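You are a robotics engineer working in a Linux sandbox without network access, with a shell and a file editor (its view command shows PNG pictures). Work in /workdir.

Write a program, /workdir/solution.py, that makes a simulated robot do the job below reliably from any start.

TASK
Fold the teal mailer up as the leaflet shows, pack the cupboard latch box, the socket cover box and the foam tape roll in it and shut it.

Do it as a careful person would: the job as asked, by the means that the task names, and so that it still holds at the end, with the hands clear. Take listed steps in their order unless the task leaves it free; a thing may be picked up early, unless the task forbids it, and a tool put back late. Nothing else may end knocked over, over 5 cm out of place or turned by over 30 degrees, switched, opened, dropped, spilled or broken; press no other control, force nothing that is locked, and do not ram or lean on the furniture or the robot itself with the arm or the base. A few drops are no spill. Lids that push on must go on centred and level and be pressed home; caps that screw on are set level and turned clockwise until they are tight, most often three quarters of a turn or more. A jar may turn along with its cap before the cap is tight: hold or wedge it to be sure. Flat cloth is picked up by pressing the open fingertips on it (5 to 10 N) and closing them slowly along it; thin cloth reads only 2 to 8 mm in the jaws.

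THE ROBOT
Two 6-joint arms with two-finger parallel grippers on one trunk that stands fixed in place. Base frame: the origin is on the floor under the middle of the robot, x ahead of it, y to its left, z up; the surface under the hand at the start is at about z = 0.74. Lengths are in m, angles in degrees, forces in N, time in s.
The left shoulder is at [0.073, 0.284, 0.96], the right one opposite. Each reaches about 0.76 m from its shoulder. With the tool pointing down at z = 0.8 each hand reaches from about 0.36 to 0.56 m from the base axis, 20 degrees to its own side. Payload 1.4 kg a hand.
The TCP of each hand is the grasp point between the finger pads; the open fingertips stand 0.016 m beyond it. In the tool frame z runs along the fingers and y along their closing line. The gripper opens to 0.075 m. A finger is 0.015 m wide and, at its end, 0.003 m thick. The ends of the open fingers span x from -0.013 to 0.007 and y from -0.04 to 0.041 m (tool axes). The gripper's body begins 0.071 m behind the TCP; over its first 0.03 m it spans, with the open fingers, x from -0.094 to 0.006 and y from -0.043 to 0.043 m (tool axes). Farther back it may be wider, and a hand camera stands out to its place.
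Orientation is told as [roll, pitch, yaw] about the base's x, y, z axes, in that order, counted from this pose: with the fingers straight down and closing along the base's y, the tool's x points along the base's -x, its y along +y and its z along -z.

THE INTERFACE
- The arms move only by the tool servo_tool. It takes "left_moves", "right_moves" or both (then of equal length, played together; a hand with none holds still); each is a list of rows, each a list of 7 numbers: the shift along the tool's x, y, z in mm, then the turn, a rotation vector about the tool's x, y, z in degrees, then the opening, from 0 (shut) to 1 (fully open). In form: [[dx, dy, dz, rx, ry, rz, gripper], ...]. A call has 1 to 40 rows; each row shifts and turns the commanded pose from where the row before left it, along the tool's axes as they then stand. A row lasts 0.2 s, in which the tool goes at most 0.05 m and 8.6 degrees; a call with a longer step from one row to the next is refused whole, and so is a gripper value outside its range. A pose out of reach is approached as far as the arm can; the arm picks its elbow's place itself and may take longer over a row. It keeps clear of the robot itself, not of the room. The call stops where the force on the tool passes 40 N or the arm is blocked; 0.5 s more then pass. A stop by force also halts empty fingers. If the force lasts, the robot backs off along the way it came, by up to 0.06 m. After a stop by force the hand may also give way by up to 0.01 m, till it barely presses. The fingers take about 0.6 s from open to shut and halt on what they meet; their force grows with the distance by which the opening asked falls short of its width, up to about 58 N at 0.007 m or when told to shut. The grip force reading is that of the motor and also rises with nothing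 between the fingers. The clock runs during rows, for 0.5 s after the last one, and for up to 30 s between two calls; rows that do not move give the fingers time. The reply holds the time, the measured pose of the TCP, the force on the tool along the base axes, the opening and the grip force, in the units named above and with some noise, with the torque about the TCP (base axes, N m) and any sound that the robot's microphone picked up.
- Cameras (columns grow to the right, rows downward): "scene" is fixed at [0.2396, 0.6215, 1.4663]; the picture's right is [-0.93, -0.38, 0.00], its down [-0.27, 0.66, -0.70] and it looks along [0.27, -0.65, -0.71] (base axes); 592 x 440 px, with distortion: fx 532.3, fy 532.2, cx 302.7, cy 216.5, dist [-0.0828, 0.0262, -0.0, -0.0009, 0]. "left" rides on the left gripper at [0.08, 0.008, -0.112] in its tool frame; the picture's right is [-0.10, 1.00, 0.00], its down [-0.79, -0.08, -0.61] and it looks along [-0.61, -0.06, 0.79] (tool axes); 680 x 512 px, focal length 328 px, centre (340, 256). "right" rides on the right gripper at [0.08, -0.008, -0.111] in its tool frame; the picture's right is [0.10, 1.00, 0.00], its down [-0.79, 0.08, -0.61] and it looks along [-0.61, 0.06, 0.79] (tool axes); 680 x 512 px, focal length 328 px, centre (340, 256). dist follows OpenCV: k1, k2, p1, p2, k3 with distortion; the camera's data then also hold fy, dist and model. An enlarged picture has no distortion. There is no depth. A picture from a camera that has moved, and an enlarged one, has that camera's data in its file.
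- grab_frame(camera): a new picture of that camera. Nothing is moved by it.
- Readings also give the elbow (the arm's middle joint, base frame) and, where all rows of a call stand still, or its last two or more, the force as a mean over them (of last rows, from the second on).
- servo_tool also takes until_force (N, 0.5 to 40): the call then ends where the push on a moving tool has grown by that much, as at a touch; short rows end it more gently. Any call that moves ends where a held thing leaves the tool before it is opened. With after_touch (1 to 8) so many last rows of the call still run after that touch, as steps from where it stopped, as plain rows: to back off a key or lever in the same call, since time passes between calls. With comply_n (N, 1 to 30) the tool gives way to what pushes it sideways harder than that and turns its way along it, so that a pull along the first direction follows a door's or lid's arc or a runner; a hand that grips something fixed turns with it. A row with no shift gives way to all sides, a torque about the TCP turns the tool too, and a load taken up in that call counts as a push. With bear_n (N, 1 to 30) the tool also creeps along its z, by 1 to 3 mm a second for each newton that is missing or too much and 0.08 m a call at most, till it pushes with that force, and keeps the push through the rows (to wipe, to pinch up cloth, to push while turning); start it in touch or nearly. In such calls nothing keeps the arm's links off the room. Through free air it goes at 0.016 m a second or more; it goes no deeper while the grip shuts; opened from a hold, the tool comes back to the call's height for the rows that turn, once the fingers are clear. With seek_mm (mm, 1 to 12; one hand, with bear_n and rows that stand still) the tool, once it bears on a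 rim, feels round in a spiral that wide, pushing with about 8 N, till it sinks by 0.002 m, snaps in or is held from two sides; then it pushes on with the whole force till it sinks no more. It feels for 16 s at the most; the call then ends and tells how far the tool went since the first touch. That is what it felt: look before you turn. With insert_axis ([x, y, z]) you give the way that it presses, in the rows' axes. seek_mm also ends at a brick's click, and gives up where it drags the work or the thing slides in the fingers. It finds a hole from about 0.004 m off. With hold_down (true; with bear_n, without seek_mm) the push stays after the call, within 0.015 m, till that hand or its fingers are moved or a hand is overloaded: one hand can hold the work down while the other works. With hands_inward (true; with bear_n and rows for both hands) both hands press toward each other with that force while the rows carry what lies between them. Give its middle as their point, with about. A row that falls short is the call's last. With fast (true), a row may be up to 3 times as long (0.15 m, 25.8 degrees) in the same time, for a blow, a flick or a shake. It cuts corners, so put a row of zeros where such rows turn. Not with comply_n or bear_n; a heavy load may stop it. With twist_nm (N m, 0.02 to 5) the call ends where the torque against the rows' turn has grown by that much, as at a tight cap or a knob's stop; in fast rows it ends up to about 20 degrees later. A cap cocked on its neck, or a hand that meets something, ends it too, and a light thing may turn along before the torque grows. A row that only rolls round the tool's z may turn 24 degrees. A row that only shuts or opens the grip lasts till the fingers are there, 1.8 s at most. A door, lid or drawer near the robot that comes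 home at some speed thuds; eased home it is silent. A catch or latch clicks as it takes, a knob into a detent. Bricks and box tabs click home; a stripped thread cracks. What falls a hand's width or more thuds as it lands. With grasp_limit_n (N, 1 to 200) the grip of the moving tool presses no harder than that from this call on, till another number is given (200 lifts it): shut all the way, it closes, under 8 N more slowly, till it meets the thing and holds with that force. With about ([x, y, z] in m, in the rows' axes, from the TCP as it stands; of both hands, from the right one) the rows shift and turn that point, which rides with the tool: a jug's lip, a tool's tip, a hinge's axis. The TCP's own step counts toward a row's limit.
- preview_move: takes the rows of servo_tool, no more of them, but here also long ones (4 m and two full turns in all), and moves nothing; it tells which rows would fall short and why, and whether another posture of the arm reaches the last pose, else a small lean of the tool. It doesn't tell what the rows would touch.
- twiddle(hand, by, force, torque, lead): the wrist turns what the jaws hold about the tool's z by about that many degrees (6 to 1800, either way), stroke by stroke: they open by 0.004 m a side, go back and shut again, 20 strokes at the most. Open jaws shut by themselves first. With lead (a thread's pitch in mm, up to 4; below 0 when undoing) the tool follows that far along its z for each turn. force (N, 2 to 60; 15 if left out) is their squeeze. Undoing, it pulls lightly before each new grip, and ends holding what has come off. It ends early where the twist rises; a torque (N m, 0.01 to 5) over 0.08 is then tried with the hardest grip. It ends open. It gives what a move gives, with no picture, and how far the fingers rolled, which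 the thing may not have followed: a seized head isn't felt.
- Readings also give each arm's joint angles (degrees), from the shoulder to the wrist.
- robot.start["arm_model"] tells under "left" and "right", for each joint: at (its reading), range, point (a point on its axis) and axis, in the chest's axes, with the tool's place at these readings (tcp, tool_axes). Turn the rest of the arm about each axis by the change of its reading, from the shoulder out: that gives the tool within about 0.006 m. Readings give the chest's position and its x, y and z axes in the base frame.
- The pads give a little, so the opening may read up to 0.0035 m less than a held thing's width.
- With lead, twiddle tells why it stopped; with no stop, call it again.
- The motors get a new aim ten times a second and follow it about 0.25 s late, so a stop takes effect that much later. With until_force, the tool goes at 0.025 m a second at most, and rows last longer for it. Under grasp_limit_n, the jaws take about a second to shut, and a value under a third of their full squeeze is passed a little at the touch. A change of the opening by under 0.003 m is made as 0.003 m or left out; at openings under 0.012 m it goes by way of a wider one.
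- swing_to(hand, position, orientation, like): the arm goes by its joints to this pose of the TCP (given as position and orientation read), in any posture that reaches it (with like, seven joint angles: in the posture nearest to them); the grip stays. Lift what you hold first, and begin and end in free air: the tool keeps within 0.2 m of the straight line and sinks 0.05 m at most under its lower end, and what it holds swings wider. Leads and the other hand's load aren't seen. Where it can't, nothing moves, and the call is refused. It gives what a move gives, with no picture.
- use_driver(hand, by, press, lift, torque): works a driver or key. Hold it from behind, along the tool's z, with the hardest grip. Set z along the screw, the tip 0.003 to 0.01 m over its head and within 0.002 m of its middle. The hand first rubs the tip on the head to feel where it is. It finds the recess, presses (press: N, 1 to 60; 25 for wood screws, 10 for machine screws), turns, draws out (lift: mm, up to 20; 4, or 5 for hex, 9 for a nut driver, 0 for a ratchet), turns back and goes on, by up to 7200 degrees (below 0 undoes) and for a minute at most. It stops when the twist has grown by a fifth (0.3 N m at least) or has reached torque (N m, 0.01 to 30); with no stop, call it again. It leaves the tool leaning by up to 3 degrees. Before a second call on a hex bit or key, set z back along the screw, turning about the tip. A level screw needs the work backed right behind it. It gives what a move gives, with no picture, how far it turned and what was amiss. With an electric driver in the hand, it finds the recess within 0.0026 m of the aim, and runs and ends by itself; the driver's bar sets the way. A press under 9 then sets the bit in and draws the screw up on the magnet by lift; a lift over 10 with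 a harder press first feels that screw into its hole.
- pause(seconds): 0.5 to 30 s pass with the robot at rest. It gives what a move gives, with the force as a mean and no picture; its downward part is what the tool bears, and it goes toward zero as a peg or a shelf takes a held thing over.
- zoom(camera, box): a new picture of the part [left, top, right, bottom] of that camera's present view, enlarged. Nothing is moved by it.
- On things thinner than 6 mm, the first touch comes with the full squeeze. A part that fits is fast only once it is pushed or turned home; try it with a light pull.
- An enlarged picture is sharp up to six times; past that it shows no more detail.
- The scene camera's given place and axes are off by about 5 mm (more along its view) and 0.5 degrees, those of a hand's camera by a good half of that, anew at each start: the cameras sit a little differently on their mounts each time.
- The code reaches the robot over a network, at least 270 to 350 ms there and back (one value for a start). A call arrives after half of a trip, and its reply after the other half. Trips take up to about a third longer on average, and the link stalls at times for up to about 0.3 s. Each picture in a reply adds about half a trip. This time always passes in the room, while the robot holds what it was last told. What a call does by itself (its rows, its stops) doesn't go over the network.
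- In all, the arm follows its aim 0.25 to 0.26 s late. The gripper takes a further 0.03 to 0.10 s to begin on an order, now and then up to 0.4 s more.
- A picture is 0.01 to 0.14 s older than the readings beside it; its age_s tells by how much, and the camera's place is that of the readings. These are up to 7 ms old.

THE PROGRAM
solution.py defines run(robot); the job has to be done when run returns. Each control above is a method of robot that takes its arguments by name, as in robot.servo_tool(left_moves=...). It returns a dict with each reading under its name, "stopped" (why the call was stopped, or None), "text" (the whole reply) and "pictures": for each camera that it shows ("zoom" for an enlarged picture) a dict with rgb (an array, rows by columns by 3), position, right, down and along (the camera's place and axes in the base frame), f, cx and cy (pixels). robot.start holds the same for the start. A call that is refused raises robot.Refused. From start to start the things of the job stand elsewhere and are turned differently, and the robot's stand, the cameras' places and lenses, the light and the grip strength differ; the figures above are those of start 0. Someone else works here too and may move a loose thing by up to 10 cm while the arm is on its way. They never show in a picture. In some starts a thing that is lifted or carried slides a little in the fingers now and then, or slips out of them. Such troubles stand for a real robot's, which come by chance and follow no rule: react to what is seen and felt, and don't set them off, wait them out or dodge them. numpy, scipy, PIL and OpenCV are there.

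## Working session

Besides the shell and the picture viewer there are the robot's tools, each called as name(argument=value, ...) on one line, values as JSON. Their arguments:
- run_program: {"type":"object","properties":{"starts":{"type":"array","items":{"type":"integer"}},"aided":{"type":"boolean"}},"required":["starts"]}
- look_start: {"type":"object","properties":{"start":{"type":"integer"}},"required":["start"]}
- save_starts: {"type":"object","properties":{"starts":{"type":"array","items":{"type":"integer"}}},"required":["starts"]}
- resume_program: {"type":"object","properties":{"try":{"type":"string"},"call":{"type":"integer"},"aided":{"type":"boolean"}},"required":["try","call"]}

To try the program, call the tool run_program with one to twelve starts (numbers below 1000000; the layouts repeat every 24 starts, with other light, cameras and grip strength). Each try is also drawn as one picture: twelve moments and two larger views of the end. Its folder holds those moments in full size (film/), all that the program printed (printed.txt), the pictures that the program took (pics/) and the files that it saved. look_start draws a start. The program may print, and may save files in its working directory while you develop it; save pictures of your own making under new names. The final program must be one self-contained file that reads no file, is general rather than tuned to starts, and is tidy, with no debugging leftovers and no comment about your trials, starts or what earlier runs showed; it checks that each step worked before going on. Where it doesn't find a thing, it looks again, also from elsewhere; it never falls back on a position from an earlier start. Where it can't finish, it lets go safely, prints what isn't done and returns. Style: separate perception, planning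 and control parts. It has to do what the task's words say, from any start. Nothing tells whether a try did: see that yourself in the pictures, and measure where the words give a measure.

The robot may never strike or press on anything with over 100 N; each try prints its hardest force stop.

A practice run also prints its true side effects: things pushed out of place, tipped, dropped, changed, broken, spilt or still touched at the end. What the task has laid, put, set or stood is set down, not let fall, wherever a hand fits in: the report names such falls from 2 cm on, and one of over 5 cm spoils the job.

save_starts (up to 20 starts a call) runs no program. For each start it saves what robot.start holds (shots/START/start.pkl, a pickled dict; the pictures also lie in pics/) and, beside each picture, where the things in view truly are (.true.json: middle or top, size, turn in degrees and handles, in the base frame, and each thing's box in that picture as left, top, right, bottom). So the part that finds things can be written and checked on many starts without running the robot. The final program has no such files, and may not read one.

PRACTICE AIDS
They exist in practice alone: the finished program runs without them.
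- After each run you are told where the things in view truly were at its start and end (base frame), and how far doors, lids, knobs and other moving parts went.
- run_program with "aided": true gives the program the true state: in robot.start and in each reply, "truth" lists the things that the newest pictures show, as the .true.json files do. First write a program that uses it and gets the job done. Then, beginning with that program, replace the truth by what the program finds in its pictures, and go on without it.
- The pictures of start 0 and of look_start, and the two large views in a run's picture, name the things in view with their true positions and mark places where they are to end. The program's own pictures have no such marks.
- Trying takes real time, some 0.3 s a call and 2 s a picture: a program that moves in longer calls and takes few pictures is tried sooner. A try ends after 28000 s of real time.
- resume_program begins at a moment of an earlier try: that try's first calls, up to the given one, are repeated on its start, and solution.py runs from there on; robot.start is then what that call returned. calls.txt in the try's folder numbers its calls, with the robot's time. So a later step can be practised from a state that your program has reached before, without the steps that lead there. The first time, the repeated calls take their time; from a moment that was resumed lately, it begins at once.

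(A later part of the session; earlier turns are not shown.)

```bash
cd /workdir; cat src/ctl.py; sed -n '/== 9/,$p' runs/068_start5/log.txt | head -70
```

```text
# ======================================================================= control

STIFFNESS = np.array([80, 80, 80, 10, 10, 10.0])  # of the joints, N m per radian


class Arm:
    """What is known of one arm. 'Read' poses are the motors', the others are corrected."""

    def __init__(self, start, hand):
        self.hand = hand
        self.kinematics = Kinematics(start, hand)
        self.offsets, self.shift = np.zeros(6), np.zeros(3)
        self.opening, self.contact, self.load = OPEN, np.array(FINGERTIPS), np.zeros((0, 3))
        self.update(start)
        self.resync()
        self.adrift = False
        self.camera = inverse(self.read) @ camera_frame(start["pictures"][hand])

    def update(self, reply):
        rotation = Rotation.from_euler("xyz", reply[f"{self.hand}_orientation"], degrees=True).as_matrix()
        self.angles = np.array(reply[f"{self.hand}_joint angles"])[Kinematics.USED]
        self.width = 1000 * reply[f"{self.hand}_width"]
        self.note(pose(rotation @ FINGERS_DOWN, 1000 * np.array(reply[f"{self.hand}_position"])))

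    def note(self, read):
        self.read = shifted(read, self.shift)
        self.angles = self.kinematics.solve(self.read, self.angles)[0]

    def base_shift(self, offsets, shift):
        """The arm's shift in all: the robot reads its tool's place nearly right in front of the shoulder."""
        forward, ahead = self.kinematics.forward, np.array([0, 20, 90, 70, 90, 0.0])
        return shift + forward(ahead)[:3, 3] - forward(ahead + offsets)[:3, 3]

    def camera_model(self):
        """The camera's present pose as it depends on the arm's errors."""
        angles = self.angles
        return lambda offsets, shift: shifted(self.kinematics.forward(angles + offsets), self.base_shift(offsets, shift)) @ self.camera

    def correct(self, offsets, shift):
        self.offsets, self.shift = offsets, self.base_shift(offsets, shift)
        self.kinematics.move_base(self.shift)
        self.read, self.command = shifted(self.read, self.shift), shifted(self.command, self.shift)
        self.aim = self.kinematics.forward(self.posture + offsets)

    def resync(self):
        """Take the place where the arm has got to as its command, which the robot's own may miss by a little."""
        self.command, self.aim, self.posture, self.push, self.adrift = self.read, self.tool, self.angles, np.zeros(3), True

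    @property
    def tool(self):
        return self.kinematics.forward(self.angles + self.offsets)

    @property
    def lag(self):
        """How far the fingertips are short of their aim."""
        return apply(self.aim, FINGERTIPS) - apply(self.tool, FINGERTIPS)

    def parts(self):
        tool, joints, _ = self.kinematics.chain(self.angles + self.offsets)
        return hand_parts(tool, self.width) + link_parts(joints)

    def levers(self, angles):
        """Motion of the point that pushes, in m for a radian of each joint."""
        tool, points, axes = self.kinematics.chain(angles)
        return np.cross(axes, apply(tool, self.contact) - points) / 1000

    def give(self, direction):
        """How many mm the fingertips yield to a newton along a direction."""
        return 1000 * ((self.levers(self.angles + self.offsets) @ direction) ** 2 / STIFFNESS).sum()

    def aim_at(self, goal, push, opening, contact):
        """Command the pose that takes the tool to a corrected one, with a point of it pushing with a force."""
        angles, miss = self.kinematics.solve(goal, self.posture + self.offsets)
        if miss > 12:
            raise OutOfReach(f"a pose is out of the {self.hand} arm's reach")
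        self.posture, self.aim, self.push, self.opening, self.contact = angles - self.offsets, goal, push, opening, contact
        self.command = self.kinematics.forward(self.posture + np.degrees(self.levers(angles) @ push / STIFFNESS))
        return self.command, opening

    def commands_to(self, point, count):
        tool, now = self.aim, (self.push, self.opening, self.contact)
        then = (point.push, self.opening if point.opening is None else point.opening, point.contact)
        return [self.aim_at(between(tool, point.tool, share), *(a + share * (b - a) for a, b in zip(now, then)))
                for share in np.linspace(0, 1, count + 1)[1:]]

    def rows_needed(self, point, step):
        """The last few mm down to the table are taken slowly."""
        distance, angle = gap(self.aim, point.tool)
        now, then = (np.vstack(hand_parts(tool, self.opening)[:2])[:, 2].min() - TABLE_Z for tool in (self.aim, point.tool))
        pushing = np.linalg.norm(point.push - self.push) / 3
        return int(np.ceil(max(1, distance / step, pushing + max(angle / 7, (now - then) / 3 * (then < 4)))))


def servo_rows(commands):
    """Rows that lead from the first of these (pose, opening) pairs through the others."""
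    steps = [(inverse(before) @ after, opening) for (before, _), (after, opening) in zip(commands, commands[1:])]
    return [[*map(float, step[:3, 3]), *map(float, rotation_vector(step[:3, :3])), float(np.clip(opening / OPEN, 0, 1))]
            for step, opening in steps]


class Rig:
    """Both arms, moved along paths of corrected poses, and the cameras."""

    def __init__(self, robot, room):
        self.robot, self.room = robot, room
        self.arms = {hand: Arm(robot.start, hand) for hand in HANDS}
        self.mounts = {camera: np.eye(4) for camera in (*HANDS, "scene")}
        self.scene = {key: value for key, value in robot.start["pictures"]["scene"].items() if key != "rgb"}
        self.clicks = 0

    def __getitem__(self, hand):
        return self.arms[hand]

    def take(self, reply):
        for arm in self.arms.values():
            arm.update(reply)
        self.clicks += sum(line.count("click") for line in reply["text"].splitlines() if "heard" in line)
        return reply

    def send(self, rows, **options):
        for first in range(0, len(next(iter(rows.values()))), 40):
            moves = {f"{hand}_moves": part[first:first + 40] for hand, part in rows.items()}
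            try:
                reply = self.take(self.robot.servo_tool(**moves, **options))
            except self.robot.Refused:
                reply = None
            if reply and reply["stopped"]:
                for arm in self.arms.values():
                    arm.resync()
                raise Stopped(reply["stopped"])
            if not reply or "out of reach" in reply["text"]:
                for hand in rows:
                    self[hand].resync()
                    self.anchor(hand)
                raise Trouble("a move fell short")

    def anchor(self, hand):
        """Give the command on record as an absolute pose: the rows, which are all relative, then count from it again."""
        arm = self[hand]
        orientation = Rotation.from_matrix(arm.command[:3, :3] @ FINGERS_DOWN.T).as_euler("xyz", degrees=True)
        try:
            reply = self.robot.swing_to(hand=hand, position=((arm.command[:3, 3] - arm.shift) / 1000).tolist(),
                                        orientation=orientation.tolist(), like=np.insert(arm.posture, 2, 0).tolist())
        except self.robot.Refused:
            reply = None
        arm.adrift = False
        if not reply or self.take(reply)["stopped"]:
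            arm.resync()

    def draft(self, paths, step, shares):
        """The arms as they will be after these paths, played with a share of their pushes, and their commands on the way."""
        arms = {hand: copy.copy(self[hand]) for hand in paths}
        commands = {hand: [(arm.command, arm.opening)] for hand, arm in arms.items()}
        for index in range(max(map(len, paths.values()))):
            points = {hand: path[min(index, len(path) - 1)] for hand, path in paths.items()}
            points = {hand: point._replace(push=shares[hand] * np.array(point.push)) for hand, point in points.items()}
            count = max(arms[hand].rows_needed(point, step) for hand, point in points.items())
            for hand, point in points.items():
                commands[hand] += arms[hand].commands_to(point, count)
        return arms, commands

    def falling_short(self, commands):
        """The hands whose commands the robot would not follow to the end."""
        moves = {f"{hand}_moves": servo_rows(part[:-1:len(part) // 40 + 1] + part[-1:]) for hand, part in commands.items()}
        text = self.robot.preview_move(**moves)["text"]
        return [hand for hand in commands if f"{hand} hand would fall short" in text]

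    def follow(self, paths, step, rest=0):
        """A push commands a pose well beyond the real one; it is eased where the robot would not accept that pose."""
        shares = dict.fromkeys(paths, 1.0)
        for _ in range(8):
            arms, commands = self.draft(paths, step, shares)
            short = self.falling_short(commands)
            if not short:
                for hand, arm in arms.items():
                    vars(self[hand]).update(vars(arm), adrift=arm.adrift or shares[hand] < 1)
                return self.send({hand: servo_rows(part + part[-1:] * rest) for hand, part in commands.items()})
            if not any(np.any(point.push) for hand in short for point in paths[hand]):
                break
            shares.update({hand: 0.87 * shares[hand] for hand in short})
        raise OutOfReach(f"the {short[0]} arm would meet the robot or a joint's end")

    def pushes(self, hands):
        """Paths on which these hands take up again the pushes that a stop would end."""
        return [{hand: [Waypoint(arm.aim, arm.push, None, arm.contact)]}
                for hand, arm in self.arms.items() if hand in hands and np.any(arm.push)]

    def move(self, paths, step=35.0, rest=0):
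        """Play paths together (hand: poses or waypoints), at most step mm a row, and then so many still rows.

        The robot stops when card slides out from between the pads; that does no harm, so the move then goes on.
        """
        paths = {hand: [point if isinstance(point, Waypoint) else Waypoint(point) for point in path] for hand, path in paths.items()}
        holding = self.pushes(set(HANDS) - set(paths))
        try:
            self.follow(paths, step, rest)
        except Stopped as stop:
            if "left the tool" not in str(stop) or any(len(arm.load) for arm in self.arms.values()):
                raise
            for hold in holding:
                self.follow(hold, 8)
            for hand, path in paths.items():
                self[hand].opening = self[hand].width
                paths[hand] = path[int(np.argmin([gap(self[hand].tool, point.tool)[0] for point in path])):]
            self.follow(paths, step, rest)

    def grip(self, hand, opening, limit=200):
        """Move the jaws; if their jolt stops a hand that presses on the card, that hand takes up its push again."""
        holding, rows = self.pushes([other(hand)]) + self.pushes([hand]), {hand: [[0.0] * 6 + [float(opening / OPEN)]]}
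        self[hand].opening = opening
        try:
            self.send(rows, grasp_limit_n=limit)
        except Stopped:
            if not holding:
                raise
            for hold in holding:
                self.follow(hold, 8)
            self.send(rows, grasp_limit_n=limit)
        return self[hand].width

    def wait(self, seconds):
        self.take(self.robot.pause(seconds=seconds))

    def obstacle(self, hand):
        """The other arm, as something to measure distances from."""
        return cKDTree(np.vstack(self[other(hand)].parts()))

    def swing(self, hand, angles, opening=None):
        """Go to a posture through free air."""
        arm = self[hand]
        arm.opening = arm.opening if opening is None else opening
        for route in islice(routes(arm, angles, self.room, self.obstacle(hand)), 12):
            with suppress(OutOfReach):
                self.move({hand: list(map(arm.kinematics.forward, route))}, step=45)
                break
        else:
            raise OutOfReach(f"the {hand} arm finds no way to a pose")
        if arm.adrift or np.any(np.greater(gap(arm.command, arm.read), (6.5, 1.6))):
            self.anchor(hand)

    def travel(self, hand, tool, opening=None):
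        angles = posture_for(self[hand], tool, slack=0.5)
        if angles is None:
            raise OutOfReach(f"a pose is out of the {hand} arm's reach")
        self.swing(hand, angles, opening)

    def rest(self, *hands):
        for hand in hands or HANDS:
            if gap(self[hand].aim, standby(hand))[0] > 5:
                self.travel(hand, standby(hand))

    def view(self, camera, around=None):
        """A new view; the scene camera's is enlarged if a point and a radius around it are given."""
        if around:
            local = apply(inverse(camera_frame(self.scene)), around[0])
            middle = local[:2] / local[2] * self.scene["f"] + (self.scene["cx"], self.scene["cy"])
            half = np.array([1, 0.75]) * around[1] / local[2] * self.scene["f"]
            limit = 2 * np.array([self.scene["cx"], self.scene["cy"]]) - 24
            box = [*np.clip(middle - half, 0, limit - half), *np.clip(middle + half, half, limit)]
            picture = self.robot.zoom(camera=camera, box=[int(edge) for edge in box])["pictures"]["zoom"]
        else:
            picture = self.robot.grab_frame(camera=camera)["pictures"][camera]
        frame, doubt = camera_frame(picture), (1.5, 0.1)
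        if camera in HANDS:
            arm = self[camera]
            arm.note(frame @ inverse(arm.camera))
            frame, doubt = arm.tool @ arm.camera, np.array([1.0, 0.25]) * (1 + np.linalg.norm(arm.push) / 6)
        parts = [part for hand, arm in self.arms.items() for index, part in enumerate(arm.parts())
                 if hand != camera or index in SEEN_BY_OWN_CAMERA]
        return View(picture, frame @ self.mounts[camera], doubt, parts)
760 == 9 roll the left side wall
767   lag 445 l at [61. 80. 48.] short by [ 7. -8. -3.]
784 look#35 n458 l1 0.2s [408.   1.  -1.] back=66 front=86
804 look#36 n469 l3 1.3s [409.   0.  -1.] LO=-0 LI=3 ERR LI=16 LT=-14
814   lag 475 l at [61. 80. 48.] short by [ 7. -8. -3.]
828   grip left 2.3
835   lag 486 l at [-12. 103. 134.] short by [ -1. -10.  -7.]
838 look#37 n490 l2 0.6s [413.   1.  -2.] back=64 LO=37 ERR LI=15 LT=-15
856   peek v111 n496 w=11.3/7 P=0 tip=[22. 88. 25.] LO=89.9 LT=69.3 LI=110.7 LFE=89.5 LBE=90.0 front=85.7 back=64.3
860   peek v112 n500 w=12.6/12 P=0 tip=[23. 87. 23.] LO=89.8 LT=65.0 LI=111.2 LFE=89.5 LBE=89.9 front=85.7 back=64.5
865   lag 504 l at [27. 89. 15.] short by [11. -3.  2.]
865   peek v113 n504 w=12.6/12 P=26 tip=[16. 92. 13.] LO=89.8 LT=67.1 LI=109.1 LFE=89.5 LBE=89.9 front=85.7 back=64.7
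869   lag 508 l at [27. 93. 15.] short by [10. -1.  2.]
869   peek v114 n508 w=8.5/3 P=26 tip=[17. 94. 14.] LO=89.9 LT=67.9 LI=112.1 LFE=89.5 LBE=90.0 front=85.7 back=64.8
873   lag 512 l at [27. 89. 15.] short by [11. -3.  2.]
873   peek v115 n512 w=12.3/12 P=26 tip=[16. 92. 13.] LO=89.8 LT=67.5 LI=108.9 LFE=89.5 LBE=89.9 front=85.6 back=65.0
878   peek v116 n516 w=12.5/12 P=0 tip=[24. 88. 23.] LO=89.8 LT=66.3 LI=109.9 LFE=89.5 LBE=89.9 front=85.6 back=65.2
883   peek v117 n520 w=8.5/3 P=0 tip=[24. 90. 23.] LO=90.0 LT=66.4 LI=113.5 LFE=89.5 LBE=90.0 front=85.6 back=65.4
887   peek v118 n524 w=8.5/3 P=18 tip=[22. 91. 20.] LO=90.0 LT=66.1 LI=113.8 LFE=89.5 LBE=90.0 front=85.6 back=65.6
892   lag 528 l at [27. 89. 15.] short by [10. -4.  2.]
892   peek v119 n528 w=12.1/12 P=28 tip=[16. 92. 13.] LO=89.8 LT=65.3 LI=111.1 LFE=89.5 LBE=89.9 front=85.6 back=65.8
896   lag 532 l at [27. 93. 15.] short by [10. -1.  3.]
896   peek v120 n532 w=8.5/3 P=28 tip=[16. 94. 13.] LO=89.9 LT=66.5 LI=113.4 LFE=89.5 LBE=90.0 front=85.6 back=65.9
900   lag 536 l at [27. 88. 15.] short by [10. -4.  2.]
900   peek v121 n536 w=12.7/14 P=28 tip=[16. 92. 13.] LO=89.8 LT=67.2 LI=109.0 LFE=89.5 LBE=89.9 front=85.6 back=65.9
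904   peek v122 n539 w=13.1/14 P=0 tip=[25. 87. 23.] LO=89.8 LT=65.3 LI=110.3 LFE=89.5 LBE=89.9 front=85.6 back=66.0
907   peek v123 n543 w=12.9/12 P=0 tip=[25. 87. 23.] LO=89.9 LT=63.5 LI=112.2 LFE=89.5 LBE=89.9 front=85.6 back=66.1
912   lag 547 l at [27. 89. 15.] short by [ 9. -3.  2.]
912   peek v124 n547 w=12.7/12 P=26 tip=[17. 92. 13.] LO=89.8 LT=66.4 LI=109.7 LFE=89.5 LBE=89.9 front=85.6 back=65.9
916   lag 551 l at [27. 93. 15.] short by [ 9. -0.  2.]
916   peek v125 n551 w=8.5/3 P=26 tip=[18. 94. 13.] LO=89.9 LT=66.4 LI=113.4 LFE=89.5 LBE=90.0 front=85.6 back=65.9
920   lag 555 l at [27. 89. 15.] short by [ 9. -3.  2.]
920   peek v126 n555 w=11.3/12 P=26 tip=[18. 91. 14.] LO=89.9 LT=65.9 LI=111.3 LFE=89.5 LBE=89.9 front=85.6 back=65.9
926   peek v127 n559 w=11.7/12 P=0 tip=[25. 88. 23.] LO=89.9 LT=64.7 LI=112.4 LFE=89.5 LBE=89.9 front=85.6 back=66.0
929   peek v128 n563 w=8.4/3 P=0 tip=[26. 89. 23.] LO=90.1 LT=63.7 LI=116.2 LFE=89.7 LBE=89.8 front=85.5 back=65.7
934   peek v129 n567 w=8.4/3 P=18 tip=[23. 90. 21.] LO=90.1 LT=63.3 LI=116.6 LFE=89.7 LBE=89.8 front=85.5 back=65.4
939   lag 571 l at [27. 89. 15.] short by [ 9. -4.  2.]
939   peek v130 n571 w=10.8/12 P=28 tip=[18. 93. 13.] LO=90.1 LT=63.2 LI=115.4 LFE=89.7 LBE=89.9 front=85.5 back=65.4
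943   peek v131 n575 w=8.4/3 P=28 tip=[18. 94. 13.] LO=90.1 LT=63.5 LI=116.4 LFE=89.7 LBE=89.8 front=85.5 back=65.4
947   lag 579 l at [27. 88. 15.] short by [ 9. -3.  2.]
947   peek v132 n579 w=13.2/14 P=28 tip=[18. 91. 14.] LO=89.9 LT=63.7 LI=111.9 LFE=89.5 LBE=89.7 front=85.5 back=65.4
951   peek v133 n582 w=13.4/14 P=0 tip=[27. 87. 24.] LO=90.0 LT=60.6 LI=114.7 LFE=89.5 LBE=89.7 front=85.5 back=65.5
955   peek v134 n586 w=11.7/12 P=0 tip=[27. 87. 24.] LO=90.1 LT=59.8 LI=117.1 LFE=89.7 LBE=89.8 front=85.5 back=65.5
960   peek v135 n590 w=11.6/12 P=26 tip=[20. 92. 15.] LO=90.0 LT=62.9 LI=114.2 LFE=89.5 LBE=89.8 front=85.5 back=65.5
964   peek v136 n594 w=8.4/3 P=26 tip=[20. 93. 16.] LO=90.1 LT=63.1 LI=116.7 LFE=89.7 LBE=89.8 front=85.5 back=65.4
968   peek v137 n598 w=10.6/12 P=26 tip=[20. 92. 15.] LO=90.1 LT=62.8 LI=115.3 LFE=89.6 LBE=89.8 front=85.4 back=65.4
974   lag 602 l at [27. 89. 15.] short by [-1.  1. -9.]
974   peek v138 n602 w=10.5/12 P=0 tip=[28. 87. 24.] LO=90.2 LT=60.9 LI=117.2 LFE=89.8 LBE=89.8 front=85.4 back=65.5
979   lag 606 l at [27. 93. 15.] short by [-2.  4. -9.]
979   peek v139 n606 w=8.4/3 P=0 tip=[28. 89. 24.] LO=90.3 LT=61.2 LI=118.5 LFE=89.8 LBE=89.9 front=85.4 back=65.5
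984   peek v140 n610 w=8.4/3 P=18 tip=[26. 90. 22.] LO=90.3 LT=60.9 LI=118.8 LFE=89.8 LBE=89.9 front=85.4 back=65.5
989   peek v141 n614 w=10.5/12 P=28 tip=[20. 92. 14.] LO=90.1 LT=62.9 LI=115.4 LFE=89.7 LBE=89.9 front=85.4 back=65.4
992   peek v142 n618 w=8.4/3 P=28 tip=[21. 94. 14.] LO=90.1 LT=63.3 LI=116.6 LFE=89.7 LBE=89.8 front=85.4 back=65.4
997   peek v143 n622 w=12.5/14 P=28 tip=[20. 92. 14.] LO=89.9 LT=63.4 LI=113.0 LFE=89.5 LBE=89.7 front=85.4 back=65.4
1001   lag 625 l at [27. 88. 15.] short by [-2.  1. -9.]
1001   peek v144 n625 w=12.7/14 P=0 tip=[28. 86. 25.] LO=90.0 LT=60.5 LI=115.5 LFE=89.6 LBE=89.8 front=85.4 back=65.5
1007 look#38 n631 l2 0.7s [415.  -1.  -2.] LO=51 LT=41 LI=72 ERR LFE=11 LBE=11
1022   ~ 637 stopped in row 14 (right hand): the force on the tool passed its limit at 40 N (the readings are from after the stop); the commanded pose is now the measured one
1022 TROUBLE 637 stopped in row 14 (right hand): the force on the tool passed its limit at 40 N
1024   lag 639 l at [ 0. 64. 62.] short by [-15.   9. -18.]
1033   anchor 645 l True [3.1 1.7] -> [1.1 0.4] False
1036   lag 647 r at [-47. -51. 104.] short by [6. 3. 7.]
1040   anchor 650 r True [2.8 3.4] -> [0.6 0.6] False
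1040 look#39 n653 l3 2.1s [416. -57.   1.] LO=51 LT=10 LI=72 ERR LT=13 LI=-13
1049 look#40 n656 l1 0.0s [418. -58.   1.]  ERR LI=-13 LT=13
1056   grip left 2.5
1063 look#41 n666 l2 0.1s [406.   1.   0.]  ERR LI=-13 LT=13
1073 look#42 n671 r1 0.1s [406.   1.   0.]  ERR LI=-12
1092   ~ 681 stopped in row 17 (left hand): the force on the tool passed its limit at 40 N (the readings are from after the stop); the commanded pose is now the measured one
1092 TROUBLE 681 stopped in row 17 (left hand): the force on the tool passed its limit at 40 N
```

```bash
cd /workdir; cat src/moves.py; diff /tmp/src_c11/moves.py src/moves.py
```

```text
# ======================================================================= planning: the folding moves
# Paths are in the mailer's frame and written for the left hand.

FRONT, SIDE, BACK = 90.0, 0.0, -90.0  # yaws at which the hand's closing line points outward
FLAT = Mailer([0, 0, 0])
ROLLED_BEFORE = 62.0  # a side strip whose two outer creases are bent by more in all has been rolled and has sprung back


def moved_by(point, shift):
    return Waypoint(shifted(point.tool, shift), opening=point.opening)


def on_panel(mailer, name, point):
    """A point of the flat blank as it is carried by its panel, and the normal of the panel's inner face."""
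    frame = mailer.local[PANEL[name]]
    return apply(frame, point), frame[:3, 2]


class Stroke:
    """The outer fingertip at work in an upright plane through the mailer, pointing inward by tilt."""

    def __init__(self, yaw, aside, tilt, opening=0.0):
        self.plane, self.aside, self.rotation, self.opening = turn("z", yaw), aside, lean(0, -tilt), opening

    def at(self, out, height, inward=0.0, down=0.0):
        tool = pose(self.plane) @ fingertip((self.aside, out, height), self.rotation, self.opening / 2)
        return Waypoint(tool, self.plane @ (0, -inward, -down), self.opening)

    def arc(self, hinge, radius, angle, onward=0.0, squeeze=0.0, down=0.0):
        """On a panel that is folded up by angle, pushing it onward and toward its hinge."""
        cos, sin = cos_sin(angle)
        return self.at(hinge + radius * cos, radius * sin, squeeze * cos + onward * sin, squeeze * sin - onward * cos + down)


def base_hold(spot, rotation, force):
    over, on = fingertip((*spot, 15), rotation), fingertip((*spot, 2), rotation)
    return [Waypoint(backed(over, 105), opening=0), Waypoint(over), Waypoint(on), Waypoint(on, (0, 0, -force))]


def top_hold():
    over, near, on = (fingertip((-15, 87.5, z), turn("z", 10) @ lean(0, -55)) for z in (95, 82, 76))
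    return [Waypoint(shifted(over, (0, 62, 25)), opening=0), Waypoint(over), Waypoint(near), Waypoint(on), Waypoint(on, (0, -3, -20))]


HOLDS = {"from the lid's side": base_hold((12, 25), lean(-90, -15, -28), 24),
         "from the front": base_hold((-18, -15), lean(90, 10, 20), 20),
         "inside": base_hold((7, 38), turn("x", -8) @ lean(0, 0, 31), 26),
         "on the side wall": top_hold()}


def lift_front(aside):
    """The front wall's edge rides up on a finger pad that is pressed against it: way in, lift, way out."""
    pad, under = Stroke(FRONT, aside, 14, 40), Stroke(FRONT, aside, 35, 40)
    return ([pad.at(138, 60), pad.at(138, 10)],
            [pad.at(137, 0, 0, 5), pad.at(126, 0, 0, 5), pad.at(124, 0, 8, 5), pad.at(121, 0, 16, 5), pad.at(121, 0, 16)]
            + [pad.arc(HALF_X, 67, angle, min(5, 0.27 * angle) + 1.5, 16) for angle in (10, 18, 26, 36)],
            [pad.at(113, 36), pad.at(140, 30), under.at(142, 15)])


def hook_front():
    under = Stroke(FRONT, -30, 35, 40)
    return ([under.at(142, 15), under.at(140, 2), under.at(120, 2)]
            + [under.arc(HALF_X, 60, angle, min(3, 0.2 * angle)) for angle in (12, 30, 45, 60)]
            + [under.arc(HALF_X, 60, 40), under.at(135, 40)])


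def fold_front():
    tip = Stroke(FRONT, -25, 48)
    return ([tip.at(140, 30), tip.at(135, 10)]
            + [tip.arc(HALF_X, 58, angle, min(3.5, 0.1 * angle)) for angle in np.linspace(10, 130, 9)],
            [tip.arc(HALF_X, 60, angle) for angle in (110, 90, 65)] + [tip.at(120, 70), tip.at(110, 130)])


def lift_edge(yaw, aside, hinge, edge, squeeze, top):
    """The same for a long run of panels; it ends with the shut fingers before the lifted edge."""
    pad, tip = Stroke(yaw, aside, 12, 40), Stroke(yaw, aside, 55)
    radius = edge - hinge - 2.5
    cos, sin = cos_sin(top)
    return ([pad.at(edge + 12, 60), pad.at(edge + 12, 10)],
            [pad.at(edge + 11, 0, 0, 5), pad.at(edge, 0, 0, 5), pad.at(edge - 1, 0, squeeze + 2, 5), pad.at(edge - 1, 0, squeeze)]
            + [pad.arc(hinge, radius - 0.3 * angle, angle, 1.5, squeeze) for angle in np.linspace(5, top, 5)],
            [pad.at(hinge + radius * cos + 10, radius * sin - 12), pad.at(edge + 24, radius * sin - 20), tip.at(edge + 24, 30)])


def lift_lid(aside):
    return lift_edge(BACK, aside, HALF_X, LID_END, 7, 29)


def lift_strip(aside):
    return lift_edge(SIDE, aside, HALF_Y, STRIP_END, 6, 25)


def swing_lid():
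    """The lid goes up by its flap, which bends the back wall so far that the fingers can get behind it: swing, way out."""
    tip, low = Stroke(BACK, -10, 55), Stroke(BACK, -10, 70)
    return ([tip.at(320, 30), tip.at(312, 7), tip.at(290, 7)] + [tip.arc(HALF_X, 224, angle, 1) for angle in range(5, 96, 10)],
            [tip.arc(HALF_X, 224, angle) for angle in (80, 60, 42)] + [low.at(215, 70)])


def fold_back():
    """At the end the lid comes to lie on the arm that holds the base, which takes the bend out of its crease: fold, way out."""
    low = Stroke(BACK, -10, 70)
    return ([low.at(215, 70), low.at(135, 32)]
            + [low.arc(HALF_X, 58, angle, min(3.5, 0.1 * (angle - 30))) for angle in (35, 50, 65, 80, 95, 110, 122)],
            [low.arc(HALF_X, 58, 105), low.arc(HALF_X, 58, 85), low.at(105, 45)])


def overfold(yaw, top):
    """One wall is bent far inward while the other hand braces the wall opposite.

    Each part is the path of this hand and of the other: way in, both walls inward, this one alone, way out.
    """
    this, steep, that = Stroke(yaw, -10, 70), Stroke(yaw, -10, 63), Stroke(-yaw, -10, 70)
    return [[[tip.at(105, 45)] for tip in (this, that)],
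            [[tip.arc(HALF_X, 58, angle, min(3.5, 0.07 * (angle - 60))) for angle in (70, 85, 100, 115, 128)] for tip in (this, that)],
            [[this.arc(HALF_X, 58, 128, 2, down=3)] * 4 + [steep.arc(HALF_X, 58, a, 2, down=8 + (a - 140) / 6) for a in (140, 152, top)],
             [that.arc(HALF_X, radius, angle) for radius, angle in ((58, 110), (50, 90), (40, 70), (40, 45))]],
            [[this.arc(HALF_X, 58, 130, 1)] + [this.arc(HALF_X, 58, angle) for angle in (110, 90, 70)] + [this.at(105, 45)],
             [that.arc(HALF_X, 40, 45), that.arc(HALF_X, 50, 60)] + [that.arc(HALF_X, 58, 60)] * 2 + [that.at(105, 45)]]]


def wall_pinches(mailer):
    """Tool poses on the front wall, for either hand."""
    return [fingertip(on_panel(mailer, "front", (-96, -28 * sign, CARD / 2))[0], lean(90 * sign, 0, 90 - mailer["front"]))
            for sign in (1, -1)]


def fold_ear(mailer, wall, top):
    """Way in, fold, way out."""
    name, front = f"left {wall} ear", wall == "front"

    def at(angle, force=0.0, off=0.0):
        point, normal = on_panel(mailer.but({name: angle}), name, (-74 if front else 74, 131, -4 - off))
        point[2] = np.interp(angle, (30, 90, 147), (19, 24, 20))
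        yaw = np.interp(angle, (0, 90, 145), (10, 15, 22) if front else (3, 18, 35))
        return Waypoint(fingertip(point, turn("z", yaw) @ lean(0, -62)), force * normal, 0)

    first = min(0, mailer[name])
    start = at(first, off=25 if front else 14)
    return ([moved_by(start, (0, 55, 25)), start],
            [at(angle, min(2.7, 0.15 * (angle - first))) for angle in np.linspace(first, top, 11)],
            [at(angle) for angle in (top - 20, top - 40, 85)] + [moved_by(at(70), (0, 30, 5)), moved_by(at(70), (0, 70, 25))])


def straighten(mailer, wall):
    """A nudge from behind that stands the front or the back wall upright: way in, nudge, way out."""
    sign, yaws, touch = (-1, (15, 0), 8) if wall == "front" else (1, (0, 22), 7)
    clear = 24 + 56 * np.tan(np.radians(min(50, 90 - mailer[wall])))

    def at(off, y, z, push=0.0):
        rotation = turn("z", np.interp(off, (20, 50), yaws)) @ lean(0, -60)
        return Waypoint(fingertip((sign * (HALF_X + off), y, z), rotation), (-sign * push, 0, 0), 0)

    return ([at(clear + 10, 150, 65), at(clear, 80, 48)], [at(touch + 15, 80, 48, 1), at(touch, 80, 48, 3)],
            [at(touch + 25, 80, 48), at(touch + 30, 150, 65)])


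def on_strip(outer, rolled, radius, height):
    top = min(0.7 * rolled, 88)
    folds = {"left outer": outer, "left top": top, "left inner": rolled - top}
    return on_panel(FLAT.but(folds), "left inner", (0, 173.2 + radius, height))


def swing_strip(slope):
    """The jaws take the edge, which stands at a slope over the hinge, and swing the strip up taut: way in, swing, way out."""
    def at(angle, opening, radius=134, pull=0.0):
        cos, sin = cos_sin(angle)
        rotation = turn("x", -min(62, 90 - angle)) @ lean(0, 0, 18)
        tool = fingertip((-12, HALF_Y + radius * cos, radius * sin), rotation, opening / 2)
        return Waypoint(tool, (0, pull * cos, pull * sin), opening)

    under, taken = max(3, slope - 8), max(26, slope + 2)
    return ([at(under + 7, 45, 180), at(under - 0.5, 45, 165), at(under, 45), at((under + taken) / 2, 45), at(taken, 12)],
            [at(angle, 0, pull=np.interp(angle, (40, 80), (5, 1.5))) for angle in np.linspace(taken + 2, 86, 8)],
            [at(angle, 0) for angle in (70, 55)] + [at(50, 30), at(48, 30, 185)])


def raise_strip(outer):
    """From under the slanting strip until the outer wall stands; the jaws open on the way."""
    def at(angle, radius=13, force=2.0):
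        tilt, opening = np.interp(angle, (40, 60, 88), (60, 55, 45)), np.interp(angle, (50, 88), (0, 60))
        point, normal = on_strip(angle, 0, radius, -3)
        return Waypoint(fingertip(point, turn("x", -tilt) @ lean(0, 0, angle / 6), -opening / 2), force * normal, opening)

    first = min(outer - 16, 40)
    return [at(first, 100, 0), at(first, force=0)] + [at(angle) for angle in (30, 40, 50, 60, 70, 80, 88) if angle > first]


def rolling(rolled, loose):
    """The inner finger has rolled the strip so far over and down; the outer one comes to lie on the outer wall.

    The finger begins close to the creases, so that the first of them is the first to give way.
    """
    tilt = np.interp(rolled, (0, 40, 90, 120, 150, 175), (45, 42, 32, 18, 8, 0))
    radius = np.interp(rolled, (0, 40, 60, 100, 150), (13, 16, 25, 44, 52))
    point, normal = on_strip(91, rolled, radius, -1)
    point[0] = np.interp(rolled, (100, 160), (0, 26))
    outside = HALF_Y + CARD / 2 + min(loose, np.interp(rolled, (40, 70, 100, 130, 170, 180), (40, 20, 5, 2, 0, -1.4)))
    opening = min(OPEN, (outside - point[1]) / cos_sin(tilt)[0])
    rotation = turn("x", -tilt) @ lean(0, 0, np.interp(rolled, (0, 90, 160), (15, 33, 42)))
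    return Waypoint(fingertip(point, rotation, -opening / 2), 130 / (radius + 7) * normal * (0, rolled < 100, 1), opening)


def roll_strip(rolled):
    """A strip that has been rolled before has soft creases; the outer finger then stays on its wall all the way."""
    begun, loose = (0, 40) if rolled < ROLLED_BEFORE else (min(max(55, rolled - 25), 90), 1)
    return [rolling(angle, loose) for angle in (0, 20, 40, 55, *range(70, 181, 10)) if angle >= begun]


def straddle_strip(outer):
    """The open fingers go astride a strip that has sprung back, and the outer one stands its wall up again."""
    def at(angle, force):
        point, normal = on_panel(FLAT.but({"left outer": angle}), "left outer", (0, HALF_Y + 62, 0))
        rotation = turn("x", -np.interp(angle, (50, 91), (66, 52))) @ lean(0, 0, np.interp(angle, (50, 91), (12, 22)))
        return Waypoint(fingertip(point, rotation, OPEN / 2), force * normal, OPEN)

    first = at(outer - 10, 0)
    return [first._replace(tool=backed(first.tool, 70)), first] + [at(angle, 2) for angle in np.linspace(outer, 91, 5)]


def press_strip(opening, force=0.0, above=0.0):
    """The jaws guide the rolled wall while the edge of the palm bears on its top."""
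    rotation = lean(0, 0, 42)
    tool = pose(rotation, (-36, HALF_Y + CARD / 2 - opening / 2, WALL + CARD + above) - rotation @ PALM_EDGE)
    return Waypoint(tool, (0, 0, -force), opening, PALM_EDGE)


def packing_path(level):
    """A thing that is held squarely goes in from the side, clear of the lid, and down onto a level: way in, lowering."""
    def at(x, y, z):
        return Waypoint(fingertip((x, y, z + GRASP_HEIGHT), lean(-90, 0, 3)))

    return ([at(-25, 150, 105), at(-15, 0, 95), at(2, 0, 85)],
            [at(2, 0, level + 10), at(2, 0, level), at(2, 0, level)._replace(push=(0, 0, -2))])


OVER_TRAY = Waypoint(fingertip((-8, 20, 95), lean(-90, 0, 3)))


def lid_frame(mailer, angle=None):
    """Takes points of the lid as it stands upright on the upright back wall to where they are."""
    mailer = mailer if angle is None else mailer.but({"lid": angle})
    return mailer.local[PANEL["lid"]] @ inverse(FLAT.but({"back": 90}).local[PANEL["lid"]])


FLAP_HINGE = np.array([HALF_X, 0, CARD / 2 + WALL + LID])


def lid_pinch(mailer):
    return lid_frame(mailer) @ fingertip((HALF_X, 62, 148), lean(90, -52))


def flap_pinch(mailer):
    return lid_frame(mailer) @ about(FLAP_HINGE, "y", -mailer["flap"]) @ fingertip(FLAP_HINGE + (0, 58, 42), lean(90, -55))


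def behind_flap(mailer, angle, off=0.0):
    """The shut fingers behind the tuck flap, with a push of 1 N."""
    frame, (cos, sin) = lid_frame(mailer), cos_sin(angle)
    off += CARD / 2 + 14 * np.tan(np.radians(max(0, 30 - angle)))
    point = apply(frame, FLAP_HINGE + (off * cos - 52 * sin, 25, 52 * cos + off * sin))
    return Waypoint(fingertip(point, lean(0, 0, 35), 0, np.interp(angle, (60, 130), (6, 3))), frame[:3, :3] @ (-cos, 0, -sin), 0)


def fold_wing(mailer, top):
    """One finger sweeps the wing round; the other then closes on the lid's back: way in, fold, way out."""
    frame = lid_frame(mailer)

    def at(angle, force=0.0, off=0.0):
        cos, sin = cos_sin(angle)
        off += CARD / 2 + 18 * np.tan(np.radians(max(0, 20 - angle)))
        x = HALF_X - 46 * sin + off * cos + np.interp(angle, (70, 110), (3, 0))
        opening = min(OPEN, HALF_X + 2 - x) if angle > 90 else OPEN
        tool = frame @ fingertip((x, 82.2 + 46 * cos + off * sin, 130), lean(90, -52), opening / 2, 4)
        return Waypoint(tool, frame[:3, :3] @ (-force * cos, -force * sin, 0), opening)

    return ([moved_by(at(0, off=15), (0, 50, 20)), at(0, off=15)],
            [at(angle, np.interp(angle, (0, 15, 100, 140), (0, 2.5, 2.5, 0))) for angle in (*range(0, 151, 15), 160, top)],
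            [at(angle) for angle in (145, 130, 110, 90, 75)] + [moved_by(at(75), (0, 60, 25))])


def astride_lid(mailer, lid, flap, force, opening=None):
    """One finger bends the flap inward with that force; the other lies on the lid's back unless the opening is given."""
    frame, (cos, sin) = lid_frame(mailer, lid), cos_sin(flap)
    pitch = np.interp(lid, (5, 35, 60), (3, 8, 26))
    rotation = lean(-90, -np.interp(lid + mailer["back"], (85, 100, 128), (42, 24, 5)), pitch)
    point = apply(frame, FLAP_HINGE + (CARD / 2 * cos - 47 * sin, -10, 47 * cos + CARD / 2 * sin))
    push = frame[:3, :3] @ (-force * cos, 0, -force * sin)
    if opening is None:
        opening = (apply(frame, FLAP_HINGE + (CARD / 2, 0, 0)) - point) @ frame[:3, 0] / (rotation[:, 1] @ frame[:3, 0]) + 2
        push = push - frame[:3, 0] * np.interp(lid, (10, 30), (0.5, 1.5))
    return Waypoint(fingertip(point, rotation, -opening / 2 - np.interp(flap + lid - pitch, (80, 110), (3, 0)), 5), push, opening)


def open_lid(mailer, goal):
    """The shut fingers reach under the flap from the side and bend the lid back: way in, bend, way out."""
    def at(lid, y, off, force=0.0):
        frame = lid_frame(mailer, lid) @ about(FLAP_HINGE, "y", -mailer["flap"])
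        rotation = turn("z", np.interp(lid, (0, 30), (15, 0))) @ lean(0, -np.interp(lid, (10, 50), (50, 70)))
        return Waypoint(fingertip(apply(frame, FLAP_HINGE + (-off, y, 22)), rotation), force * frame[:3, 0], 0)

    now, after = mailer["lid"], min(mailer["lid"], 30)
    return ([moved_by(at(now, 150, 22), (0, 0, 25)), at(now, 95, 22), at(now, 62, 22)],
            [at(lid, 62, 5, 1.5) for lid in np.linspace(now, goal, 6)],
            [at(lid, 62, 18) for lid in np.linspace(goal, after, 3)] + [at(after, 95, 22), moved_by(at(after, 150, 22), (0, 0, 25))])


def on_lid(mailer, lid, radius):
    """The rear finger on the lid's back, with a push of 1 N."""
    frame = lid_frame(mailer, lid)
    rotation = lean(-90, -5, np.interp(lid, (62, 66, 76, 90), (26, 15, 2, -4)))
    return Waypoint(fingertip(apply(frame, (HALF_X + CARD / 2, -10, CARD / 2 + WALL + radius)), rotation, 32.5, 5), -frame[:3, 0], 65)
7a8
> ROLLED_BEFORE = 62.0  # a side strip whose two outer creases are bent by more in all has been rolled and has sprung back
102c103
<     """Fold, way out."""
---
>     """At the end the lid comes to lie on the arm that holds the base, which takes the bend out of its crease: fold, way out."""
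105,106c106,107
<             + [low.arc(HALF_X, 58, angle, min(3.5, 0.1 * (angle - 30))) for angle in (35, 50, 65, 80, 95, 112)],
<             [low.arc(HALF_X, 58, 85), low.at(105, 45)])
---
>             + [low.arc(HALF_X, 58, angle, min(3.5, 0.1 * (angle - 30))) for angle in (35, 50, 65, 80, 95, 110, 122)],
>             [low.arc(HALF_X, 58, 105), low.arc(HALF_X, 58, 85), low.at(105, 45)])
146c147
< def straighten(wall):
---
> def straighten(mailer, wall):
148c149,150
<     sign, yaw, touch, clear = (-1, 15, 8, 38) if wall == "front" else (1, 0, 7, 78)
---
>     sign, yaws, touch = (-1, (15, 0), 8) if wall == "front" else (1, (0, 22), 7)
>     clear = 24 + 56 * np.tan(np.radians(min(50, 90 - mailer[wall])))
151c153,154
<         return Waypoint(fingertip((sign * (HALF_X + off), y, z), turn("z", yaw) @ lean(0, -60)), (-sign * push, 0, 0), 0)
---
>         rotation = turn("z", np.interp(off, (20, 50), yaws)) @ lean(0, -60)
>         return Waypoint(fingertip((sign * (HALF_X + off), y, z), rotation), (-sign * push, 0, 0), 0)
153c156
<     return ([at(clear, 150, 65), at(clear, 80, 48)], [at(touch + 15, 80, 48, 1), at(touch, 80, 48, 3)],
---
>     return ([at(clear + 10, 150, 65), at(clear, 80, 48)], [at(touch + 15, 80, 48, 1), at(touch, 80, 48, 3)],
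188c191
< def rolling(rolled):
---
> def rolling(rolled, loose):
197c200
<     outside = HALF_Y + CARD / 2 + np.interp(rolled, (40, 70, 100, 130, 170, 180), (40, 20, 5, 2, 0, -1.4))
---
>     outside = HALF_Y + CARD / 2 + min(loose, np.interp(rolled, (40, 70, 100, 130, 170, 180), (40, 20, 5, 2, 0, -1.4)))
203,204c206,209
< def roll_strip(begun=0):
<     return [rolling(rolled) for rolled in (0, 20, 40, 55, *range(70, 181, 10)) if rolled >= begun]
---
> def roll_strip(rolled):
>     """A strip that has been rolled before has soft creases; the outer finger then stays on its wall all the way."""
>     begun, loose = (0, 40) if rolled < ROLLED_BEFORE else (min(max(55, rolled - 25), 90), 1)
>     return [rolling(angle, loose) for angle in (0, 20, 40, 55, *range(70, 181, 10)) if angle >= begun]
210,211c215,216
<         point, normal = on_panel(FLAT.but({"left outer": angle}), "left outer", (0, HALF_Y + 48, 0))
<         rotation = turn("x", -np.interp(angle, (40, 91), (60, 40))) @ lean(0, 0, 30)
---
>         point, normal = on_panel(FLAT.but({"left outer": angle}), "left outer", (0, HALF_Y + 62, 0))
>         rotation = turn("x", -np.interp(angle, (50, 91), (66, 52))) @ lean(0, 0, np.interp(angle, (50, 91), (12, 22)))
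292c297
< def open_lid(mailer):
---
> def open_lid(mailer, goal):
296c301,302
<         return Waypoint(fingertip(apply(frame, FLAP_HINGE + (-off, y, 22)), lean(0, -70)), force * frame[:3, 0], 0)
---
>         rotation = turn("z", np.interp(lid, (0, 30), (15, 0))) @ lean(0, -np.interp(lid, (10, 50), (50, 70)))
>         return Waypoint(fingertip(apply(frame, FLAP_HINGE + (-off, y, 22)), rotation), force * frame[:3, 0], 0)
298c304
<     now = mailer["lid"]
---
>     now, after = mailer["lid"], min(mailer["lid"], 30)
300,301c306,307
<             [at(lid, 62, 8, 2) for lid in np.linspace(now, -12, 8)],
<             [at(lid, 62, 14) for lid in (5, 20, 30)] + [at(30, 95, 22), moved_by(at(30, 150, 22), (0, 0, 25))])
---
>             [at(lid, 62, 5, 1.5) for lid in np.linspace(now, goal, 6)],
>             [at(lid, 62, 18) for lid in np.linspace(goal, after, 3)] + [at(after, 95, 22), moved_by(at(after, 150, 22), (0, 0, 25))])
```

```bash
cd /workdir; for r in runs/067_start* runs/068_start*; do echo "$r: $(sed -n '/== 5/,/== 9/p' $r/log.txt | grep -E 'look#' | grep -oE '(back|lid)=[-0-9]+' | tr '\n' ' ' | cut -c1-200)"; sed -n '/== 9/,$p' $r/log.txt | head -4 | tail -3; done
```

```text
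runs/067_start0: back=-0 lid=7 back=56 lid=11 back=84 back=84 back=64 back=63 
674   lag 435 l at [132.  80.  48.] short by [-2. -0. -9.]
695 look#35 n450 l1 0.2s [403.   5.   0.] back=84 front=86 ERR x=-4
705   lag 454 l at [ -0. 201.  64.] short by [ 1. 10.  0.]
runs/067_start1: back=-0 lid=8 back=56 lid=10 back=84 back=84 back=65 back=63 
719 look#32 n433 l1 0.2s [406.   5.   0.] back=85 front=85
733 look#33 n441 l2 0.4s [407.   4.   1.] LO=-0 LI=5 ERR LI=17 LT=-13
733   fallback
runs/067_start10: back=-0 lid=7 back=56 lid=9 back=84 lid=-4 back=84 back=66 back=65 
717 look#31 n429 l1 0.3s [405.   2.   0.] back=84 front=86 ERR x=-4
731 look#32 n437 l2 0.4s [406.   1.   0.] LO=-0 LI=7 ERR LI=12 LT=-10
731   fallback
runs/067_start12: back=0 lid=8 back=57 lid=8 back=83 back=82 back=65 back=64 
933   anchor 547 l False [6.7 0.5] -> [1.8 0.2] False
933 look#50 n548 l1 0.2s [405.   7.  -0.] back=83 front=87 ERR x=-4
947 look#51 n556 l2 0.6s [406.   4.   0.] LO=-1 LI=13 ERR LI=6 LT=-4
runs/067_start14: 
runs/067_start17: back=-0 lid=6 back=56 lid=7 back=85 back=84 back=66 back=66 
778 look#40 n507 l1 0.2s [402.   4.  -1.] back=84 front=86
791 look#41 n515 l2 0.4s [402.   3.   0.] LO=-0 LI=10 ERR LI=8 LT=-8
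791   fallback
runs/067_start2: back=-0 lid=7 back=57 lid=9 back=82 back=82 back=63 back=63 
685 look#32 n431 l1 0.2s [403.   3.  -0.] back=82 front=86
699 look#33 n439 l2 0.4s [405.   2.   0.] LO=-1 LI=13 ERR LI=4
721   grip left 2.2
runs/067_start20: back=-0 lid=8 back=56 lid=8 back=84 back=84 back=65 back=64 back=63 
686 look#34 n410 l1 0.2s [402.   1.   0.] back=84 front=85 ERR x=-7
696   lag 414 l at [  0. 201.  64.] short by [-2. 11.  0.]
700 look#35 n418 l2 0.4s [404.   1.   1.] LO=-1 LI=12 ERR LI=11 LT=-7 x=-5
runs/067_start22: back=-0 lid=9 back=57 lid=9 back=84 back=84 back=67 back=66 
697 look#30 n429 l1 0.3s [403.   3.   0.] back=84 front=86 ERR x=-5
723 look#31 n443 l4 2.6s [407.   3.   1.] LO=0 LI=17
736   grip left 2.4
runs/067_start4: back=-0 lid=7 back=58 lid=4 back=86 back=83 back=67 back=64 
814 look#37 n482 l1 0.3s [405.   4.  -0.] back=86 front=87
825   lag 486 l at [  0. 201.  64.] short by [ 3. 11. -3.]
828 look#38 n490 l2 0.5s [406.   5.   0.] LO=-0 LI=4 ERR LI=18 LT=-15
runs/067_start6: back=-0 lid=7 back=56 lid=11 back=60 back=85 back=84 back=65 back=64 
855   anchor 523 l False [6.6 0.7] -> [2.9 0.6] False
855 look#40 n524 l1 0.2s [405.   8.  -0.] back=85 front=84
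866   lag 528 l at [  0. 201.  64.] short by [ 1. 10.  1.]
runs/067_start9: back=-0 lid=6 back=56 lid=8 back=83 back=83 back=64 back=62 
726 TROUBLE 436 a pose is out of the left arm's reach
740 look#32 n449 l3 0.1s [405.   1.  -0.] 
745 look#33 n452 r1 0.0s [409.   2.  -0.] 
runs/068_start0: back=-0 lid=7 back=60 lid=-1 back=82 back=82 back=64 back=62 
704   lag 460 l at [107.  80.  48.] short by [ -3. -10.  -0.]
723 look#37 n475 l1 0.3s [404.  -2.  -1.] back=60 front=86 ERR x=-4
736 look#38 n483 l2 0.4s [406.  -3.  -0.] LO=-1 LI=11 ERR LI=8 LT=-6
runs/068_start11: back=-0 lid=6 back=62 lid=-1 back=81 back=81 back=62 back=63 
829 look#40 n503 l1 0.2s [410.   2.  -1.] back=60 front=84
843 look#41 n511 l2 0.4s [411.   0.  -1.] LO=-0 LI=12
867   grip left 2.7
runs/068_start13: back=-0 lid=7 back=62 lid=-1 back=83 back=83 back=65 back=64 
752   lag 450 l at [61. 80. 48.] short by [ 5. -9. -2.]
768 look#35 n463 l1 0.3s [402.  -1.  -1.] back=62 front=86 ERR x=-7
782 look#36 n471 l2 0.4s [403.  -2.  -1.] LO=0 LI=9 ERR LI=12 LT=-9 x=-6
runs/068_start14: back=-0 lid=6 back=60 lid=-1 back=84 back=83 back=64 back=67 
794   lag 468 l at [61. 80. 48.] short by [  5. -10.  -2.]
810 look#40 n481 l1 0.2s [406.   1.  -1.] back=62 front=86 ERR x=-5
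824 look#41 n489 l2 0.5s [407.  -1.  -0.] LO=-0 LI=13
runs/068_start15: back=-0 lid=6 back=61 lid=-1 back=83 back=83 back=64 back=63 
766 look#34 n443 l1 0.2s [407.   4.  -1.] back=62 front=86
801 look#35 n460 l5 3.2s [409.   4.  -1.] LO=-1 LI=7 ERR LI=14 LT=-11
808   ~ 464 stopped in row 3 (right hand): the force on the tool passed its limit at 40 N (the readings are from after the stop); the commanded pose is now the measured one
runs/068_start18: back=-0 lid=8 back=62 lid=-1 back=82 back=82 back=65 back=65 
757 look#33 n446 l1 0.3s [405.   0.  -0.] back=60 front=86
771 look#34 n454 l2 0.7s [407.   0.   0.] LO=-0 LI=14 ERR LI=5
797   grip left 2.6
runs/068_start3: back=-0 lid=7 back=62 lid=-1 back=84 back=84 back=64 back=62 
716   lag 434 l at [108.  80.  48.] short by [ -3. -11.  -0.]
718   lag 436 l at [61. 80. 48.] short by [ 6. -7. -3.]
735 look#34 n449 l1 0.3s [408.   4.  -1.] back=65 front=86
runs/068_start5: back=-0 lid=6 back=62 lid=-1 back=83 back=82 lid=5 back=64 back=62 
767   lag 445 l at [61. 80. 48.] short by [ 7. -8. -3.]
784 look#35 n458 l1 0.2s [408.   1.  -1.] back=66 front=86
804 look#36 n469 l3 1.3s [409.   0.  -1.] LO=-0 LI=3 ERR LI=16 LT=-14
runs/068_start7: back=-0 lid=8 back=63 lid=-2 back=83 back=84 back=66 back=65 
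688   lag 404 l at [61. 80. 48.] short by [ 4. -9. -5.]
704 look#31 n417 l1 0.2s [408.   0.  -1.] back=62 front=87 ERR x=-4
730 look#32 n431 l4 2.9s [410.  -1.  -1.] LO=-1 LI=13 ERR LI=7 LT=-5
runs/068_start8: back=-0 lid=8 back=61 lid=-1 back=82 back=82 back=65 back=64 
1152   lag 660 l at [61. 80. 48.] short by [ 4. -8. -5.]
1170 look#63 n673 l1 0.4s [403.   4.  -2.] back=61 front=86 ERR x=-5 y=5
1181   lag 677 l at [ -0. 201.  64.] short by [-2. 10. -1.]
```

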